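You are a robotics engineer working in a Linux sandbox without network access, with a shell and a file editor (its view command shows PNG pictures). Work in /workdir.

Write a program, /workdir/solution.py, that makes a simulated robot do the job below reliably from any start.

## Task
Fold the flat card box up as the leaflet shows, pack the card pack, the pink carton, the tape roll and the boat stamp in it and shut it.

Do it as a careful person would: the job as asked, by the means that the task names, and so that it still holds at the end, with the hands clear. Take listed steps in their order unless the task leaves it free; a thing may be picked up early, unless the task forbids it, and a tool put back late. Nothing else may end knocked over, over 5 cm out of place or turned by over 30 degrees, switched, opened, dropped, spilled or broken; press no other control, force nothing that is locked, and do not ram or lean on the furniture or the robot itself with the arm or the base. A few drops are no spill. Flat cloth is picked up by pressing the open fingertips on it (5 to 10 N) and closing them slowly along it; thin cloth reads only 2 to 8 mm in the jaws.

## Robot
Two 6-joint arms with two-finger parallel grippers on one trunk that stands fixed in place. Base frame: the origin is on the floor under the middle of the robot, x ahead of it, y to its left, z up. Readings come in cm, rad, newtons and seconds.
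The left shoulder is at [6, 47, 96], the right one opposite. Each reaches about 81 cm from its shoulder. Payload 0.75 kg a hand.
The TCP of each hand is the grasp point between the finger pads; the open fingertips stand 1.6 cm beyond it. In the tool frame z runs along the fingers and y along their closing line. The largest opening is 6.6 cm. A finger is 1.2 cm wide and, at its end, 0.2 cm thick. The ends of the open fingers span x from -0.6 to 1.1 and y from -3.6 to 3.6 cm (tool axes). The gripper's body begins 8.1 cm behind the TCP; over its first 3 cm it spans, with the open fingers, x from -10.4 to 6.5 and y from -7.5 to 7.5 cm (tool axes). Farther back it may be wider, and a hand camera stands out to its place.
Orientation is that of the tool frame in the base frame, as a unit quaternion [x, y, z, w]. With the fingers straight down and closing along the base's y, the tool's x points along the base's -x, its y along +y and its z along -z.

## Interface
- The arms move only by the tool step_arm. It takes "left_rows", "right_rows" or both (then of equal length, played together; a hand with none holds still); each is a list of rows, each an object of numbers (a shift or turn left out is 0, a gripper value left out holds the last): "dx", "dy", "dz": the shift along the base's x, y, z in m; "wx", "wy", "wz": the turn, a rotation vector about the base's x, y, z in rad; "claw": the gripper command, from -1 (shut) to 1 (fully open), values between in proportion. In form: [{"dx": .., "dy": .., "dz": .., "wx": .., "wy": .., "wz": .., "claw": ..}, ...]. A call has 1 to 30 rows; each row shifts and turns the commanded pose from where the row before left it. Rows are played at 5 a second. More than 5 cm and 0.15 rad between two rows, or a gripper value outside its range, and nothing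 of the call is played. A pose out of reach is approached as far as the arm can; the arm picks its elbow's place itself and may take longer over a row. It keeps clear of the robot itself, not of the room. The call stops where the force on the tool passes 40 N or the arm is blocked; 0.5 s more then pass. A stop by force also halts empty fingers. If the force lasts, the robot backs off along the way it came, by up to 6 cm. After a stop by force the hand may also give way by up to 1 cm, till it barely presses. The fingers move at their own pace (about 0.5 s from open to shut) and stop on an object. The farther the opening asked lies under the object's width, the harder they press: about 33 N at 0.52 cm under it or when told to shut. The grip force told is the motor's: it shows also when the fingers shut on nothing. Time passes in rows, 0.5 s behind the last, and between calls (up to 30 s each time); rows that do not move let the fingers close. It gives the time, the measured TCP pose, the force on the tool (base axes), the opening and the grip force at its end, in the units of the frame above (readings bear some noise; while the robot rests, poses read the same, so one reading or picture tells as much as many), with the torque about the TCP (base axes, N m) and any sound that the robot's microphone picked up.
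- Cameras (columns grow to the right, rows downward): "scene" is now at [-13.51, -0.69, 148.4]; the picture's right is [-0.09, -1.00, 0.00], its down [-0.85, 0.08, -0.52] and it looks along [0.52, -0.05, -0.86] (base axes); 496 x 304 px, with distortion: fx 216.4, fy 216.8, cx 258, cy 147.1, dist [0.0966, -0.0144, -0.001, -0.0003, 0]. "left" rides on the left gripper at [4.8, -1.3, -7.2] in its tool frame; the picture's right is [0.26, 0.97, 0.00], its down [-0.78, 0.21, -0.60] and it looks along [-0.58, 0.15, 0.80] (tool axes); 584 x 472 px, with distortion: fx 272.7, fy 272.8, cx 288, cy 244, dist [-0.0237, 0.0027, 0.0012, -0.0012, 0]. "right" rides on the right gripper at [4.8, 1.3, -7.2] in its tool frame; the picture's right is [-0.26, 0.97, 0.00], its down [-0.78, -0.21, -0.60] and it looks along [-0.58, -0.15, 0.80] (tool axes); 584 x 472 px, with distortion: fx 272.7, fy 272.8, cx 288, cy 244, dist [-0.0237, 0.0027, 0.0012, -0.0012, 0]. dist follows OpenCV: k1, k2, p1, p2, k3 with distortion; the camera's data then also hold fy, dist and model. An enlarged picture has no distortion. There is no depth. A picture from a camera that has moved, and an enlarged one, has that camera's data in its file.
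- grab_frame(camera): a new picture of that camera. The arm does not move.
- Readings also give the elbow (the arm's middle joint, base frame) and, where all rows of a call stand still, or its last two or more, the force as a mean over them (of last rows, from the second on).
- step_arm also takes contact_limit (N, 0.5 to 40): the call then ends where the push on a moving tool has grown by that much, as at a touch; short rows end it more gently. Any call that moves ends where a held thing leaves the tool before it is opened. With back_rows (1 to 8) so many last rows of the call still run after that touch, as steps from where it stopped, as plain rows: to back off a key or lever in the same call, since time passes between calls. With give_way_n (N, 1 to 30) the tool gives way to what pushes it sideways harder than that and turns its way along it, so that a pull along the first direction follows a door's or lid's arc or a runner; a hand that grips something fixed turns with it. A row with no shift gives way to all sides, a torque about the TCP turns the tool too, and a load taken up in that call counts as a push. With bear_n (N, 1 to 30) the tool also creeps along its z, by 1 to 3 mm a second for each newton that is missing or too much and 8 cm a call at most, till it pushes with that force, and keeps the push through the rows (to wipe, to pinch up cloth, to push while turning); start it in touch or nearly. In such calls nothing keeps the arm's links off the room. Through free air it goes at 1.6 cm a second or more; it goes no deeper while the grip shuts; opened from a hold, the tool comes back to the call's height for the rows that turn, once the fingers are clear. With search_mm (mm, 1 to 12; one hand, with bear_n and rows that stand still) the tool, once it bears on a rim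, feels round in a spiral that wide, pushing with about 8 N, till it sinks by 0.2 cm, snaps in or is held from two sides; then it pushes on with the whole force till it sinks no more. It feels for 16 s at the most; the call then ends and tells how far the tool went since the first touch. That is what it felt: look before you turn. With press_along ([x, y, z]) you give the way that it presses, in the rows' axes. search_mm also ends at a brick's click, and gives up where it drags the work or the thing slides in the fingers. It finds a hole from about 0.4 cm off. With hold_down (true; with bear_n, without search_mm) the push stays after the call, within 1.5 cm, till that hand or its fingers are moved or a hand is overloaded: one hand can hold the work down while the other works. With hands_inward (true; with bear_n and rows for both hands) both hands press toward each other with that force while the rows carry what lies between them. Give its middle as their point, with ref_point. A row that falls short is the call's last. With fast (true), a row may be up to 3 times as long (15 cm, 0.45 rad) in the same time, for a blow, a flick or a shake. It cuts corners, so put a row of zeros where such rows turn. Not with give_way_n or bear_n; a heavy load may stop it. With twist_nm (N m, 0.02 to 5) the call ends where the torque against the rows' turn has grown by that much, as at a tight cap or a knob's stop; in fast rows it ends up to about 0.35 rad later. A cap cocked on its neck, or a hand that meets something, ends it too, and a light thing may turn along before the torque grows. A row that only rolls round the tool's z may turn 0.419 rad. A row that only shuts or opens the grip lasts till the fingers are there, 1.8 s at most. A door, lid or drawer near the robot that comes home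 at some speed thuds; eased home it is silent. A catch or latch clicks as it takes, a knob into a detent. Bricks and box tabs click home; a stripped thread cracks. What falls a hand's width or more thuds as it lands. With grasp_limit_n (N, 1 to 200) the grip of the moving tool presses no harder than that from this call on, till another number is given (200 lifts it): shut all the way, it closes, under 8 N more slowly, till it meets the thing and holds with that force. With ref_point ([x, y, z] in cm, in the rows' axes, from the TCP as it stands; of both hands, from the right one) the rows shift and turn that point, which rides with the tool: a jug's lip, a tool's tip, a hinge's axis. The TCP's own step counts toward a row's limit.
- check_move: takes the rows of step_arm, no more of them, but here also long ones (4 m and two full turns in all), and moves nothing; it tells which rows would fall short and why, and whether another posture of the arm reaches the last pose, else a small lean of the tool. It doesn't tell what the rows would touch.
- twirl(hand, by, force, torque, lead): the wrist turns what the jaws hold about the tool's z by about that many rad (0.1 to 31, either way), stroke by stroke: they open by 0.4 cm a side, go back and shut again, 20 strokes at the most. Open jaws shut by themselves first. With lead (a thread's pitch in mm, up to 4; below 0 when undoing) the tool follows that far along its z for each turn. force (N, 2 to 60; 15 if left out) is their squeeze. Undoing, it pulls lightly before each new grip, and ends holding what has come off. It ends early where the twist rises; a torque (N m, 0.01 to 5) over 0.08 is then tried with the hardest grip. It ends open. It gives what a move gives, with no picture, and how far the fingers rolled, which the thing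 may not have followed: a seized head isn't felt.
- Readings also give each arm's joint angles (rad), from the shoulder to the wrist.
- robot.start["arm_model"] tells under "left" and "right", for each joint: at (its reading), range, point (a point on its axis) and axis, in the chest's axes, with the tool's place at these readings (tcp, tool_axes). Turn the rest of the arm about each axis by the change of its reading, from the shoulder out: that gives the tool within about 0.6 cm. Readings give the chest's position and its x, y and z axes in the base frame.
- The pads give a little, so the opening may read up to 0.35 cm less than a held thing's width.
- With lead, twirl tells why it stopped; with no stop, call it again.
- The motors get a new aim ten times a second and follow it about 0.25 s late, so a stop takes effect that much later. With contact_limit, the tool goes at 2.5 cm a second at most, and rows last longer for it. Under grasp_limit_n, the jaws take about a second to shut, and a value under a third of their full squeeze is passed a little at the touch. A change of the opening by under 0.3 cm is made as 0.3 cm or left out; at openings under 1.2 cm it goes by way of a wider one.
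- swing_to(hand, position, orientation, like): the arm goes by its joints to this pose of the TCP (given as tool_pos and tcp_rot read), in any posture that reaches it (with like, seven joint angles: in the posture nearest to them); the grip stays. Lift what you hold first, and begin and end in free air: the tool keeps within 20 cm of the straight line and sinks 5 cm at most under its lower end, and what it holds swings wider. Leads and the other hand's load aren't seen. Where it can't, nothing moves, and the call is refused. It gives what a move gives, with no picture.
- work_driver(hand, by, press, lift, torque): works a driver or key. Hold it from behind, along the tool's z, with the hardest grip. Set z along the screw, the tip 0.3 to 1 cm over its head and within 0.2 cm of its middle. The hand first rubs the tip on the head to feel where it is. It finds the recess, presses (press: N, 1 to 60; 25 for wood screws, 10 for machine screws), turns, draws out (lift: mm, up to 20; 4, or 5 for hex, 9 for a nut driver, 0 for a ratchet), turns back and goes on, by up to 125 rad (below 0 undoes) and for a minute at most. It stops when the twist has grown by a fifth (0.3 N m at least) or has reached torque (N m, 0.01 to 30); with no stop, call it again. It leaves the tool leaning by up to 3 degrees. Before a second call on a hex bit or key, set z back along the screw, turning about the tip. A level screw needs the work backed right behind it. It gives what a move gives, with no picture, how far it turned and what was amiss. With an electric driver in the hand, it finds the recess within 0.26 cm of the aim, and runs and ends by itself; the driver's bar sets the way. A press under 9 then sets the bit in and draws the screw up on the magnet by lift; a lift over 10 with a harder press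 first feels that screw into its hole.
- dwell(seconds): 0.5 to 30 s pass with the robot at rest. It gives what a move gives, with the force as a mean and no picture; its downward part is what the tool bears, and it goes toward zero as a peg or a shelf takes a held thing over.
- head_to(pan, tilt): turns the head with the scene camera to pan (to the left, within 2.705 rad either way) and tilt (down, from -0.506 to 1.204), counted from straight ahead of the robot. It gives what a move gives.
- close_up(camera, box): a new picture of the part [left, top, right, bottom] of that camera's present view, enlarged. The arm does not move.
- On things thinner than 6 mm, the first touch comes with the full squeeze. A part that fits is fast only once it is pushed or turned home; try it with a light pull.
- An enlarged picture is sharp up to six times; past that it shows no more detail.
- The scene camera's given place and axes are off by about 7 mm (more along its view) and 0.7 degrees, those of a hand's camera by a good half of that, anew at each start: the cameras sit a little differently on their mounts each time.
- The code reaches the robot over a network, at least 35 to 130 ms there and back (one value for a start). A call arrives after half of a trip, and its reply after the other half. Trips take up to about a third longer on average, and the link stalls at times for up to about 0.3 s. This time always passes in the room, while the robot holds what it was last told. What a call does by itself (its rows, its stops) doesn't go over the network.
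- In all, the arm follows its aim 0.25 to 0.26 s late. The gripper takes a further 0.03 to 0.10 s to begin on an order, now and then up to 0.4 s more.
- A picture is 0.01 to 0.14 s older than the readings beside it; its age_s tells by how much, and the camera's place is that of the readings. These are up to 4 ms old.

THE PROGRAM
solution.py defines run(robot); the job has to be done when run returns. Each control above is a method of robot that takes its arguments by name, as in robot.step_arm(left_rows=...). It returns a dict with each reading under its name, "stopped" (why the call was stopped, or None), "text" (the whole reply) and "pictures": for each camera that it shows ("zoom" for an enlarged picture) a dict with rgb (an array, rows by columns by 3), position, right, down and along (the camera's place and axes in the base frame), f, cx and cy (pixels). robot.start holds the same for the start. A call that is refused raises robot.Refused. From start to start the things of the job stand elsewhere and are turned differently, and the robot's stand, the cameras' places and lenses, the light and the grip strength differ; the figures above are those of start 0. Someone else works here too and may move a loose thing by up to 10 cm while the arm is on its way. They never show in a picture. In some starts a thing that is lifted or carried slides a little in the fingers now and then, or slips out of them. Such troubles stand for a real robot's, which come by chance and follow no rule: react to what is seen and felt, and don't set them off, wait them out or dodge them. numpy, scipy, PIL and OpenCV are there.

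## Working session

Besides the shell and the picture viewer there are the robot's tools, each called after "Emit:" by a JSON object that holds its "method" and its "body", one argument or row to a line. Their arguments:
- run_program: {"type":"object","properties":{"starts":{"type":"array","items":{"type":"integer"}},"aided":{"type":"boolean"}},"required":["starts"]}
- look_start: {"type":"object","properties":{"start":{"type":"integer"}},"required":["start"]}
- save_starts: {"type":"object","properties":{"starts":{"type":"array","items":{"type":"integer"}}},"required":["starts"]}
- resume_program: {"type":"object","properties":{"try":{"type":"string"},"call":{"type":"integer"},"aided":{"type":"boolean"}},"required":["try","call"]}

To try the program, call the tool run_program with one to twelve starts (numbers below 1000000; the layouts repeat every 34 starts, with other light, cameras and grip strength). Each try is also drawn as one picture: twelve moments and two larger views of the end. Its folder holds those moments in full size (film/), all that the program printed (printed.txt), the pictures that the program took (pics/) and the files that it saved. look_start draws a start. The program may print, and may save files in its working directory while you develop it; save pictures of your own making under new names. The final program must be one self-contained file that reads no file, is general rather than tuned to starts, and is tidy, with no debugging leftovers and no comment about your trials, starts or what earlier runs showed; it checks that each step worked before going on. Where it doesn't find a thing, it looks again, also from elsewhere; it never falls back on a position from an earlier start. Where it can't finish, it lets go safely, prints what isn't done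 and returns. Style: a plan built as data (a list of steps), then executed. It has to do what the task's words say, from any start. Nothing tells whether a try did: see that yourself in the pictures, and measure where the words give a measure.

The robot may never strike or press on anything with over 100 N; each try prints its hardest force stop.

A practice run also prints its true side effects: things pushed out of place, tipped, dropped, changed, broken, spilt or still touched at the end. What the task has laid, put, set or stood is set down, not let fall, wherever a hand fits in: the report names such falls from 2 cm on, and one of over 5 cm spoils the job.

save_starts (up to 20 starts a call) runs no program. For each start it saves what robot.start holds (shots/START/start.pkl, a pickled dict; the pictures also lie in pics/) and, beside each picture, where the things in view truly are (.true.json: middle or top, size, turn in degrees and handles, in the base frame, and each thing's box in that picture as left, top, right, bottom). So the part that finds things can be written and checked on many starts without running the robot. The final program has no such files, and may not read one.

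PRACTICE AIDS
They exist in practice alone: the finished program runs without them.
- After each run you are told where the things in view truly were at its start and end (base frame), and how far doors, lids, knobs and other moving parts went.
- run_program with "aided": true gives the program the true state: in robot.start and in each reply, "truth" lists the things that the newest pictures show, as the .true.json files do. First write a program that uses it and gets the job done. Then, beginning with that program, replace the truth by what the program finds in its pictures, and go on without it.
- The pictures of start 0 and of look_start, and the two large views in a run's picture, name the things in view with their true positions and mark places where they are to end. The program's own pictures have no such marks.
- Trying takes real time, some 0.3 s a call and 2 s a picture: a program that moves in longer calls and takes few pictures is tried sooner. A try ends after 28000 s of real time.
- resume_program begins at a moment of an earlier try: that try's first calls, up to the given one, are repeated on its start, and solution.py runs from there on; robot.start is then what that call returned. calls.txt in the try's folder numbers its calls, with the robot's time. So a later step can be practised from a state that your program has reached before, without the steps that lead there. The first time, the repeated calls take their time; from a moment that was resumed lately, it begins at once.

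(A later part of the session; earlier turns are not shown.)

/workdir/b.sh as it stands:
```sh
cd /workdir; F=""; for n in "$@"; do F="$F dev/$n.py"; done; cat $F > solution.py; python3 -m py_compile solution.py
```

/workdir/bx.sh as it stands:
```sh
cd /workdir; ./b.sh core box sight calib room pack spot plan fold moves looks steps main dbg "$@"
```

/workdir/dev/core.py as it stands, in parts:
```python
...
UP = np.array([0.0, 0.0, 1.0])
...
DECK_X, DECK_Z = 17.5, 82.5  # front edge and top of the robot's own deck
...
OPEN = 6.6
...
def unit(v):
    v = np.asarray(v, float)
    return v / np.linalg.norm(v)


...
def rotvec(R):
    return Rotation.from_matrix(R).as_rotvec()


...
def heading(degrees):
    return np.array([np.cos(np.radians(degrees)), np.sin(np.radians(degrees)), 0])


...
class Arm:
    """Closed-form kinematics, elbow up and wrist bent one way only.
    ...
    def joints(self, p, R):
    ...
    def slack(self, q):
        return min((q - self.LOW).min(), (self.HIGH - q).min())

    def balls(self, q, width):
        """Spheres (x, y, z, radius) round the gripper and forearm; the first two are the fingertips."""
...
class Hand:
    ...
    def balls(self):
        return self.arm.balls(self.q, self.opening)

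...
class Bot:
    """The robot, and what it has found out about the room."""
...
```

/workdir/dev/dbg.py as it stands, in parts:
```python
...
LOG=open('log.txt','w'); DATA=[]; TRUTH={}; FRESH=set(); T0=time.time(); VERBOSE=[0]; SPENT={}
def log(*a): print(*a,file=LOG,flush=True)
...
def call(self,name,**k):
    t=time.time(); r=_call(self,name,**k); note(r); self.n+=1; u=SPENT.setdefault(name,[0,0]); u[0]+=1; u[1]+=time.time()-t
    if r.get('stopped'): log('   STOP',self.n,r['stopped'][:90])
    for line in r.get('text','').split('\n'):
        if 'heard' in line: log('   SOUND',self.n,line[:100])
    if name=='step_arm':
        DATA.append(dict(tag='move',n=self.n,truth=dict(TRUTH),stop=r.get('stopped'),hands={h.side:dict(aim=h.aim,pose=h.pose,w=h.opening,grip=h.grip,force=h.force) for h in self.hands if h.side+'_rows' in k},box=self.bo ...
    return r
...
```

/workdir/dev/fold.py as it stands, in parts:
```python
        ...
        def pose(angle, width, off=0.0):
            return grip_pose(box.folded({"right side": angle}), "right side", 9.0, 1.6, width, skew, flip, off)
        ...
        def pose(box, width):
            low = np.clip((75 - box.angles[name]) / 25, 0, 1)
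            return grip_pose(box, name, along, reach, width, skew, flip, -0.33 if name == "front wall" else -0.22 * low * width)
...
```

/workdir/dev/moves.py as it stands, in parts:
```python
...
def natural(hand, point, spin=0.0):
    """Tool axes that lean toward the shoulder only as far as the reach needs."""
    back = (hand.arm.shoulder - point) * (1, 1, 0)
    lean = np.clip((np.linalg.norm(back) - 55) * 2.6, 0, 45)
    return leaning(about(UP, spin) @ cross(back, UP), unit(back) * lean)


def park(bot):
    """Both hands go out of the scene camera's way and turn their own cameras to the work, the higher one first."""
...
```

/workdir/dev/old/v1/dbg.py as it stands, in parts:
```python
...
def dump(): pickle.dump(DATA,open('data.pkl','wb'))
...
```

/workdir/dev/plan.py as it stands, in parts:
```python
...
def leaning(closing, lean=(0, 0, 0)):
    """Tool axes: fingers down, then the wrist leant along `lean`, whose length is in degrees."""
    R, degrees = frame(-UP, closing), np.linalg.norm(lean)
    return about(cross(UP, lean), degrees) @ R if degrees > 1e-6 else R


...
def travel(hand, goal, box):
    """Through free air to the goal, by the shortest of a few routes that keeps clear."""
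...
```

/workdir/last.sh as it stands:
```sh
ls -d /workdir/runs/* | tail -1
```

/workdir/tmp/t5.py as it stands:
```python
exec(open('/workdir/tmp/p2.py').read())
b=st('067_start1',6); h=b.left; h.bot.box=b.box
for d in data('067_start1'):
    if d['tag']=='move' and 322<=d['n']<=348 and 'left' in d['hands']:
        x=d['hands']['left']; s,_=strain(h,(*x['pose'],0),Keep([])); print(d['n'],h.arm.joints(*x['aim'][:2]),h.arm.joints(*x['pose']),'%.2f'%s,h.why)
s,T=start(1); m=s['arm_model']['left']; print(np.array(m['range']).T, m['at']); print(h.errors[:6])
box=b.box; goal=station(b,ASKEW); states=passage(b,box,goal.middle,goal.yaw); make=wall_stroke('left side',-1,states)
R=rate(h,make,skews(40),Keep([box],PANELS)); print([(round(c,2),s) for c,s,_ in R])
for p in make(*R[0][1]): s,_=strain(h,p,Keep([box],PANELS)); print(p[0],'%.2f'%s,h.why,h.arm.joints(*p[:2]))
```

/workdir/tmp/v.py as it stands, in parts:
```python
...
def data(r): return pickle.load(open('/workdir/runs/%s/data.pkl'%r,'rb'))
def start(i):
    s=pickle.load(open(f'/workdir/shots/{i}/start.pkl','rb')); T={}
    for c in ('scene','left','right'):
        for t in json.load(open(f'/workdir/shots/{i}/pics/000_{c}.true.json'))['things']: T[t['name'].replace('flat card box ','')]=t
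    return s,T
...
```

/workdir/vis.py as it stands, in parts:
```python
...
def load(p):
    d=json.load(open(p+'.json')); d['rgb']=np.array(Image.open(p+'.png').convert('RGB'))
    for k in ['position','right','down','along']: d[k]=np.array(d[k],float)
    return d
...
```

```bash
cd /workdir; cat > dev/e.py <<'E'

import re
def run(robot):
  try:
    b=Bot(robot,robot.start['arm_model']); park(b); rng=np.random.default_rng(1); out=[]
    def row(a,A,c,C):
        d=np.r_[(a-c)/100,rotvec(A@C.T)]; return dict(zip(("dx","dy","dz","wx","wy","wz"),map(float,d)))
    def probe(h,p,R,step,w):
        q0=h.motors.joints(*h.command); q1=h.motors.joints(p+UP*8,R); P=[h.motors.pose(q0+(q1-q0)*t) for t in (.25,.5,.75,1)]+[(p+step*k,R) for k in range(26)]
        rows=[]; c=h.command
        for x in P: rows.append(dict(row(*x,*c),claw=2*w/OPEN-1)); c=x
        r=robot.check_move(**{h.side+'_rows':rows}); m=re.search(r'fall short: row (\d+)',r['text'])
        return (int(m.group(1))-5 if m else None),r['text'][:260]
    n=0
    while n<110:
        h=b.hands[n%2]; R=leaning(heading(rng.uniform(0,360)),heading(rng.uniform(0,360))*rng.uniform(0,45)); w=rng.choice([0,3,6.6])
        p=np.array([30,rng.uniform(-5,20)*(1 if n%2==0 else -1),rng.uniform(76,82)]); 
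        def gap(p):
            B=h.motors.balls(h.motors.joints(p,R),w); return (np.hypot(np.maximum(0,B[:,0]-DECK_X),np.maximum(0,B[:,2]-DECK_Z))-B[:,3]).min()
        p[0]=40
        while gap(p)>4.5 and p[0]>20: p[0]-=0.25
        if min(h.motors.slack(h.motors.joints(p+d,R)) for d in (UP*8,UP*0,np.array([-7.5,0,0])))<0.1: continue
        k,t=probe(h,p,R,np.array([-0.3,0,0]),w); out.append(('deck',h.side,p,R,w,k,t)); n+=1
    P=np.array([36,6,82.]); travel(b.left,(P,natural(b.left,P),0.0),None); L=b.left.balls; h=b.right; n=0
    while n<70:
        R=leaning(heading(rng.uniform(0,360)),heading(rng.uniform(0,360))*rng.uniform(0,45)); w=rng.choice([0,3,6.6]); d=heading(rng.uniform(30,150))
        p=P-d*30+UP*rng.uniform(-5,5)
        def gap(p):
            B=h.motors.balls(h.motors.joints(p,R),w); return (cdist(B[:,:3],L[:,:3])-B[:,3:]-L[:,3]).min()
        for _ in range(120):
            if gap(p)>4.5: p=p+d*0.25
        if min(h.motors.slack(h.motors.joints(p+e,R)) for e in (UP*8,UP*0,d*7.5))<0.1 or p[0]<30: continue
        k,t=probe(h,p,R,d*0.3,w); out.append(('hand',d,p,R,w,k,t)); n+=1
    pickle.dump(dict(out=out,L=L,build=[h.build for h in b.hands]),open('probe.pkl','wb'))
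    park(b); h=b.left; P=np.array([30,12,80.]); travel(h,(P,leaning([0,1,0]),0.0),None); log(h.pose[0])
    r=b.call('step_arm',left_rows=[dict(dx=-0.01)]*14+[dict(dz=0.01)]*3); log({k:v for k,v in r.items() if k not in('pictures','truth','text')}); print(r['text'],file=LOG)
    r=b.call('step_arm',left_rows=[dict(dx=0.01)]*3); log(h.pose[0],r['text'][:300])
  except Exception: log(traceback.format_exc()[-900:])
E
./bx.sh e
```

```text
(no output)
```

Emit:
{"method": "run_program", "body": {
  "starts": [1],
  "aided": true
}}

```text
start 1: the program ran to its end; ended at 78 s after 192 calls; force stops 0; side effects: none; picture: runs/068_start1/film.png
truly, at the start (base frame, cm): flat card box middle [37.4, 11.7, 74.1], turned -44.0 degrees; card pack middle [59.2, -4.0, 75.7], turned -43.0 degrees; flat card box inside top [37.5, 11.8, 74.3], turned -44.0 degrees; pink carton middle [65.4, -10.5, 75.7], turned -54.0 degrees; tape roll middle [52.0, -10.2, 75.7], turned 133.0 degrees; boat stamp middle [57.8, -16.4, 75.7], turned -37.0 degrees; flat card box right front ear middle [38.8, -2.3, 74.1], turned to -0.0 degrees (shut 90.0, open 0.0); flat card box left front ear middle [23.4, 12.8, 74.1], turned to -0.0 degrees (shut 90.0, open 0.0); flat card box front wall middle [31.3, 5.4, 74.1], turned to -0.0 degrees (shut 90.0, open 0.0); flat card box wall top middle [29.5, 3.6, 74.1], turned to -0.0 degrees (shut 90.0, open 0.0); flat card box inner wall middle [27.8, 1.9, 74.1], turned to 0.0 degrees (shut 90.0, open 0.0); flat card box left side middle [29.7, 19.3, 74.1], turned to 0.0 degrees (shut 90.0, open 0.0); flat card box left back ear middle [35.8, 25.5, 74.1], turned to 0.0 degrees (shut 90.0, open 0.0); flat card box right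 side middle [45.2, 4.2, 74.1], turned to 0.0 degrees (shut 90.0, open 0.0); flat card box back wall middle [43.6, 18.0, 74.1], turned to -0.0 degrees (shut 90.0, open 0.0); goods board middle [58.0, -10.0, 74.4], turned -47.0 degrees
truly, at the end (base frame, cm): flat card box middle [37.4, 11.7, 74.1], turned -44.0 degrees; card pack middle [59.2, -4.0, 75.7], turned -43.0 degrees; flat card box inside top [37.5, 11.8, 74.3], turned -44.0 degrees; pink carton middle [65.4, -10.5, 75.7], turned -54.0 degrees; tape roll middle [52.0, -10.2, 75.7], turned 133.0 degrees; boat stamp middle [57.8, -16.4, 75.7], turned -37.0 degrees; flat card box left front ear middle [23.4, 12.8, 74.1], turned to -0.0 degrees (shut 90.0, open 0.0); flat card box left side middle [29.7, 19.3, 74.1], turned to 0.0 degrees (shut 90.0, open 0.0); flat card box front wall middle [31.3, 5.4, 74.1], turned to -0.0 degrees (shut 90.0, open 0.0); flat card box wall top middle [29.5, 3.6, 74.1], turned to -0.0 degrees (shut 90.0, open 0.0); flat card box inner wall middle [27.8, 1.9, 74.1], turned to 0.0 degrees (shut 90.0, open 0.0); flat card box left back ear middle [35.8, 25.5, 74.1], turned to 0.0 degrees (shut 90.0, open 0.0); flat card box back wall middle [43.6, 18.0, 74.1], turned to -0.0 degrees (shut 90.0, open 0.0); flat card box right front ear middle [38.8, -2.3, 74.1], turned to -0.0 degrees (shut 90.0, open 0.0); flat card box right side middle [45.2, 4.2, 74.1], turned to 0.0 degrees (shut 90.0, open 0.0); flat card box left lid wing middle [42.5, 31.0, 74.1], turned to 0.0 degrees (shut 90.0, open 0.0)
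truly, parts that move: flat card box right front ear turns from 90 (shut) to 0 (open) degrees: -0 at the start, -0 to -0 on the way, -0 at the end; flat card box left front ear turns from 90 (shut) to 0 (open) degrees: -0 at the start, -0 to -0 on the way, -0 at the end; flat card box front wall turns from 90 (shut) to 0 (open) degrees: -0 at the start, -0 to -0 on the way, -0 at the end; flat card box wall top turns from 90 (shut) to 0 (open) degrees: -0 at the start, -0 to -0 on the way, -0 at the end; flat card box inner wall turns from 90 (shut) to 0 (open) degrees: 0 at the start, 0 to 0 on the way, 0 at the end; flat card box left side turns from 90 (shut) to 0 (open) degrees: 0 at the start, 0 to 0 on the way, 0 at the end; flat card box left back ear turns from 90 (shut) to 0 (open) degrees: 0 at the start, 0 to 0 on the way, 0 at the end; flat card box right side turns from 90 (shut) to 0 (open) degrees: 0 at the start, 0 to 0 on the way, 0 at the end
```

```bash
cd /workdir; cat $(./last.sh)/log.txt | cut -c1-700
```

```text
[29.82 12.   79.88]
{'stopped': None, 'time_s': 76.4, 'left_tool_pos': [19.65, 12.16, 79.14], 'left_tcp_rot': [-0.001, 1.0, 0.005, -0.002], 'left_force': [2.5, -6.9, -3.8], 'left_moment': [0.16, 0.13, 0.02], 'left_gripper_width': 0.0, 'left_finger_force': 18.2, 'left_joint angles': [1.197, 0.407, 0.0, 1.991, 0.0, 0.754, 1.199], 'left_elbow': [12.28, 30.8, 121.2], 'left hand out of reach, approached as far as the arm can': "row 11 (row 11: the arm would meet the robot's body; short by 0.9 cm and 0.0 rad)", 'right_tool_pos': [27.98, -33.0, 96.31], 'right_tcp_rot': [-0.609, 0.731, 0.187, 0.245], 'right_force': [0.5, -0.5, -0.4], 'right_moment': [0.0, -0.01, -0.01], 'right_gripper_width': 6.59, 'right_finger_force'
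time_s: 76.4
left_tool_pos: [19.65, 12.16, 79.14]
left_tcp_rot: [-0.001, 1.0, 0.005, -0.002]
left_force: [2.5, -6.9, -3.8]
left_moment: [0.16, 0.13, 0.02]
left_gripper_width: 0.0
left_finger_force: 18.2
left_joint angles: [1.197, 0.407, 0.0, 1.991, 0.0, 0.754, 1.199]
left_elbow: [12.28, 30.8, 121.2]
left hand out of reach, approached as far as the arm can: row 11 (row 11: the arm would meet the robot's body; short by 0.9 cm and 0.0 rad)
right_tool_pos: [27.98, -33.0, 96.31]
right_tcp_rot: [-0.609, 0.731, 0.187, 0.245]
right_force: [0.5, -0.5, -0.4]
right_moment: [0.0, -0.01, -0.01]
right_gripper_width: 6.59
right_finger_force: 0.2
right_joint angles: [0.131, -0.44, 0.0, 2.466, 0.712, 1.002, -1.62]
right_elbow: [-1.31, -48.0, 125.71]
left joints allow a turn about the tool's z of: [0.0, 0.0]
chest position: [-0.01, -0.0, 96.0]
chest axes: [[1.0, 0.0, 0.0], [0.0, 1.0, 0.0], [0.0, 0.0, 1.0]]
head pan, tilt: [0.25, 1.079]
[22.5  12.31 79.8 ] time_s: 77.6
left_tool_pos: [22.5, 12.31, 79.8]
left_tcp_rot: [-0.001, 1.0, -0.002, 0.002]
left_force: [-3.2, 5.8, 1.1]
left_moment: [-0.16, -0.06, 0.01]
left_gripper_width: 0.0
left_finger_force: 18.8
left_joint angles: [1.127, 0.407, 0.0, 1.96, -0.002, 0.771, 1.127]
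left_elbow: [13.4, 31.29, 121.1
```

```bash
cd /workdir; cat > tmp/t6.py <<'E'
exec(open('/workdir/tmp/v.py').read())
D=pickle.load(open('/workdir/runs/068_start1/probe.pkl','rb')); A=dict(zip(('left','right'),[Arm(*u) for u in D['build']])); L=D['L']; G=[];H=[]
for kind,side,p,R,w,k,t in D['out']:
    if k is not None and k<=0: print(kind,'early',k,t[40:130]); continue
    if kind=='deck':
        a=A[side]; B=a.balls(a.joints(p+np.array([-0.3,0,0])*(25 if k is None else k-.5),R),w); g=np.hypot(np.maximum(0,B[:,0]-DECK_X),np.maximum(0,B[:,2]-DECK_Z))-B[:,3]; G.append((g.min() if k else -9,g.argmin(),w,B[g.argmin(),2]))
    else:
        a=A['right']; B=a.balls(a.joints(p+side*0.3*(25 if k is None else k-.5),R),w); g=cdist(B[:,:3],L[:,:3])-B[:,3:]-L[:,3]; H.append((g.min() if k else -9,*np.unravel_index(g.argmin(),g.shape),w))
G=np.array(G); H=np.array(H)
for i in sorted(set(G[:,1])): print(int(i),np.sort(G[G[:,1]==i,0]).round(1).tolist())
print(H[np.argsort(-H[:,0])].round(1).tolist())
E
python3 tmp/t6.py
```

```text
0 [-0.1, 0.3, 0.3, 0.3, 0.5, 0.6, 0.7, 1.2, 1.3, 1.4, 1.6]
1 [0.5, 0.6, 0.7, 0.7, 0.7, 0.9, 1.3, 1.4, 1.5, 2.4, 2.6]
2 [0.5, 0.6, 1.6, 2.5]
3 [0.6, 2.1]
4 [0.4, 0.5, 0.7, 0.9, 0.9, 1.0, 1.0, 1.2, 1.3, 1.5, 1.5, 1.9, 2.0, 2.2, 2.4, 2.5, 2.5, 3.2]
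5 [-9.0, -0.0, 0.3, 0.8, 0.9, 1.0, 1.1, 1.3, 1.5, 1.6, 1.7, 1.8, 1.9, 2.2, 2.3, 2.5, 2.5, 2.8]
6 [-9.0]
7 [1.2, 1.4]
8 [-9.0, -9.0, -0.5, 0.0, 0.1, 1.0, 1.4, 1.4, 1.5, 1.6, 1.7, 1.7, 2.9]
12 [-0.1, -0.0, 0.1, 0.2, 0.4, 1.0, 1.1, 1.5, 2.1, 2.4, 2.8]
14 [-9.0, -9.0, -9.0, 0.1, 0.4, 0.7, 1.0, 1.3, 1.4, 2.0]
15 [0.6, 0.7, 1.0, 1.2, 1.3, 1.6, 1.9, 2.0]
16 [0.9]
[[1.9, 18.0, 8.0, 6.6], [1.2, 19.0, 14.0, 3.0], [1.1, 12.0, 14.0, 6.6], [0.9, 18.0, 14.0, 3.0], [0.5, 12.0, 14.0, 0.0], [0.4, 12.0, 14.0, 0.0], [0.4, 16.0, 14.0, 0.0], [0.3, 18.0, 14.0, 3.0], [0.1, 16.0, 14.0, 0.0], [-0.1, 8.0, 14.0, 3.0], [-0.3, 14.0, 14.0, 0.0], [-0.6, 16.0, 8.0, 0.0], [-0.8, 8.0, 14.0, 0.0], [-1.0, 12.0, 14.0, 6.6], [-1.5, 14.0, 14.0, 0.0], [-1.5, 19.0, 14.0, 6.6], [-2.3, 16.0, 14.0, 3.0], [-9.0, 5.0, 14.0, 3.0], [-9.0, 12.0, 14.0, 3.0], [-9.0, 12.0, 14.0, 3.0], [-9.0, 13.0, 8.0, 6.6], [-9.0, 8.0, 14.0, 3.0], [-9.0, 15.0, 13.0, 6.6], [-9.0, 16.0, 14.0, 3.0], [-9.0, 14.0, 14.0, 3.0], [-9.0, 6.0, 14.0, 3.0], [-9.0, 12.0, 14.0, 0.0], [-9.0, 15.0, 14.0, 6.6], [-9.0, 7.0, 14.0, 6.6], [-9.0, 14.0, 14.0, 6.6], [-9.0, 12.0, 14.0, 6.6], [-9.0, 4.0, 14.0, 3.0], [-9.0, 16.0, 14.0, 0.0], [-9.0, 14.0, 8.0, 3.0], [-9.0, 12.0, 14.0, 3.0], [-9.0, 16.0, 14.0, 0.0], [-9.0, 8.0, 14.0, 3.0], [-9.0, 12.0, 14.0, 6.6], [-9.0, 4.0, 14.0, 3.0], [-9.0, 7.0, 14.0, 6.6], [-9.0, 15.0, 14.0, 3.0], [-9.0, 14.0, 14.0, 6.6], [-9.0, 16.0, 14.0, 0.0], [-9.0, 16.0, 14.0, 6.6], [-9.0, 14.0, 14.0, 0.0], [-9.0, 8.0, 14.0, 3.0], [-9.0, 14.0, 14.0, 0.0], [-9.0, 8.0, 14.0, 0.0], [-9.0, 15.0, 14.0, 3.0], [-9.0, 14.0, 14.0, 6.6], [-9.0, 13.0, 14.0, 0.0], [-9.0, 15.0, 14.0, 0.0], [-9.0, 8.0, 14.0, 6.6], [-9.0, 14.0, 13.0, 6.6], [-9.0, 12.0, 14.0, 3.0], [-9.0, 6.0, 14.0, 6.6], [-9.0, 16.0, 14.0, 3.0], [-9.0, 16.0, 14.0, 0.0], [-9.0, 17.0, 8.0,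 0.0], [-9.0, 16.0, 14.0, 3.0], [-9.0, 12.0, 14.0, 0.0], [-9.0, 12.0, 14.0, 3.0], [-9.0, 16.0, 14.0, 0.0], [-9.0, 14.0, 14.0, 0.0], [-9.0, 16.0, 14.0, 6.6], [-9.0, 6.0, 14.0, 6.6], [-9.0, 4.0, 8.0, 6.6], [-9.0, 12.0, 14.0, 6.6], [-9.0, 14.0, 14.0, 6.6], [-9.0, 4.0, 14.0, 6.6]]
```

```bash
cd /workdir; cat > tmp/t7.py <<'E'
exec(open('/workdir/tmp/v.py').read())
from scipy.optimize import least_squares
D=pickle.load(open('/workdir/runs/068_start1/probe.pkl','rb')); A=dict(zip(('left','right'),[Arm(*u) for u in D['build']])); S=[]
for kind,side,p,R,w,k,t in D['out']:
    if kind=='deck':
        a=A[side]; P=p+np.array([-0.3,0,0])*(25 if k is None else k-.5); S.append((P,R,w,k is not None,a.balls(a.joints(P,R),w),side))
rows=[]
for P,R,w,hit,B,side in S:
    g=np.hypot(np.maximum(0,B[:,0]-DECK_X),np.maximum(0,B[:,2]-DECK_Z))-B[:,3]; i=g.argmin(); n=unit([max(1e-6,B[i,0]-DECK_X),0,max(0,B[i,2]-DECK_Z)])
    rows.append((g[i] if hit else -9,i,w,B[i,1],B[i,2],*(-n@R)))
rows=np.array(rows); print('gap ball w y z dir(tool)'); 
for r in rows[np.argsort(-rows[:,0])][:26]: print(r.round(1))
for w in (0,3,6.6):
    m=(rows[:,2]==w)&(rows[:,1]<8)&(rows[:,0]>-5); print(w,np.sort(rows[m,0]).round(1))
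E
python3 tmp/t7.py
```

```text
gap ball w y z dir(tool)
[ 3.2  4.   0.  -1.6 82.4 -0.6 -0.7  0.3]
[ 2.9  8.   0.   1.9 87.5  0.1 -0.2  1. ]
[ 2.8  5.   0.   9.5 84.4  0.7  0.5  0.5]
[ 2.8 12.   0.   6.4 86.4  0.1  0.7  0.8]
[ 2.6  1.   0.  -0.2 76.6  0.5  0.7  0.5]
[ 2.5  4.   0.  16.  83.6 -0.9 -0.4  0.2]
[ 2.5  4.   3.  -6.3 83.   0.9 -0.5  0.1]
[  2.5   5.    3.  -11.6  85.3   0.5   0.7   0.6]
[ 2.5  2.   0.  -3.  82.3  0.8 -0.6  0.3]
[ 2.5  5.   3.   0.6 82.7 -0.2  1.  -0.2]
[ 2.4  1.   0.  -8.4 77.3  0.1  0.7  0.7]
[ 2.4 12.   0.  19.  86.5  0.1  0.5  0.9]
[ 2.4  4.   3.   3.5 83.6 -0.6 -0.8  0.3]
[ 2.3  5.   0.  -3.1 81.1 -0.9  0.4  0.2]
[ 2.2  5.   3.  -6.6 84.4 -0.3  0.9  0.3]
[ 2.2  4.   3.  16.3 81.6 -0.9 -0.5  0.1]
[ 2.1 12.   3.  12.1 86.5  0.4  0.6  0.7]
[ 2.1  3.   3.   2.2 83.1 -0.4  0.9  0.3]
[ 2.  14.   0.   6.1 86.  -0.5 -0.5  0.7]
[ 2.   4.   3.  -2.8 84.1 -0.  -0.9  0.5]
[ 2.  15.   0.  -8.1 85.9  0.5  0.   0.8]
[ 1.9 15.   3.  -6.7 86.3  0.2  0.1  1. ]
[ 1.9  4.   3.   7.1 82.4 -0.4 -0.9  0.3]
[ 1.9  5.   3.  -0.2 82.8  1.   0.2  0.1]
[ 1.8  5.   3.  -4.2 83.2 -0.1  1.   0.2]
[ 1.7  5.   0.  12.2 81.8  1.   0.1 -0.1]
0 [-0.1  0.6  0.7  1.2  1.6  1.7  2.3  2.4  2.5  2.5  2.6  2.8  3.2]
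3 [0.6 0.7 0.9 1.3 1.3 1.3 1.4 1.4 1.5 1.5 1.6 1.8 1.9 1.9 2.  2.1 2.2 2.2 2.4 2.5 2.5 2.5]
6.6 [-0.   0.3  0.3  0.3  0.3  0.4  0.5  0.5  0.5  0.5  0.6  0.6  0.7  0.7  0.7  0.8  0.9  0.9  0.9  1.   1.   1.   1.1  1.2  1.2  1.3  1.4  1.5  1.5  1.6]
```

```bash
cd /workdir; sed -i 's/a.balls(a.joints(P,R),w),side/a.balls(a.joints(P,R),6.6),side/; s/\[:26\]/[:16]/' tmp/t7.py; python3 tmp/t7.py | head -17; cat >> tmp/t5.py <<'E'
for d in data('067_start1'):
    if d['tag']=='move' and d['n']==324:
        q=h.arm.joints(*d['hands']['left']['pose'])
        for arm in (h.arm,h.motors):
          for w in (0.2,6.6):
            B=arm.balls(q,w); g=np.hypot(np.maximum(0,B[:,0]-DECK_X),np.maximum(0,B[:,2]-DECK_Z))-B[:,3]; print(w,g.min(),g.argmin(),B[g.argmin()])
E
python3 tmp/t5.py | tail -4
```

```text
gap ball w y z dir(tool)
[ 2.1 12.   3.  12.1 86.5  0.4  0.6  0.7]
[ 1.8  5.   3.  -0.6 82.5  0.9  0.4 -0.2]
[ 1.7  8.   6.6  0.7 85.7  0.2 -0.6  0.8]
[ 1.6  8.   0.   0.  85.8  0.3 -0.7  0.6]
[ 1.6  4.   3.  -7.9 83.1  0.8 -0.5  0.1]
[  1.6   5.    6.6 -16.   82.9  -1.    0.2  -0.1]
[ 1.6 15.   0.  -0.4 85.5  0.6  0.3  0.7]
[ 1.5  8.   6.6  9.3 86.  -0.3 -0.7  0.6]
[ 1.5 12.   3.   6.8 85.3  0.2  0.7  0.7]
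[ 1.5  5.   0.  15.5 81.7  1.   0.1 -0.1]
[ 1.5  5.   6.6 19.8 82.3  0.6  0.8  0. ]
[ 1.5  4.   6.6  5.7 81.8 -0.8 -0.6  0. ]
[ 1.4  5.   3.   1.5 82.9  1.   0.2  0.1]
[ 1.4  8.   3.   7.2 85.7  0.5 -0.6  0.6]
[ 1.4  7.   6.6 10.2 82.9 -0.9  0.4  0.1]
[ 1.4  8.   0.  -8.  85.7  0.5 -0.7  0.5]
0.2 1.9645840999817068 8 [20.   14.89 85.96  2.3 ]
6.6 1.9645840999817068 8 [20.   14.89 85.96  2.3 ]
0.2 1.501686659599212 8 [19.35 14.61 85.82  2.3 ]
6.6 1.501686659599212 8 [19.35 14.61 85.82  2.3 ]
```

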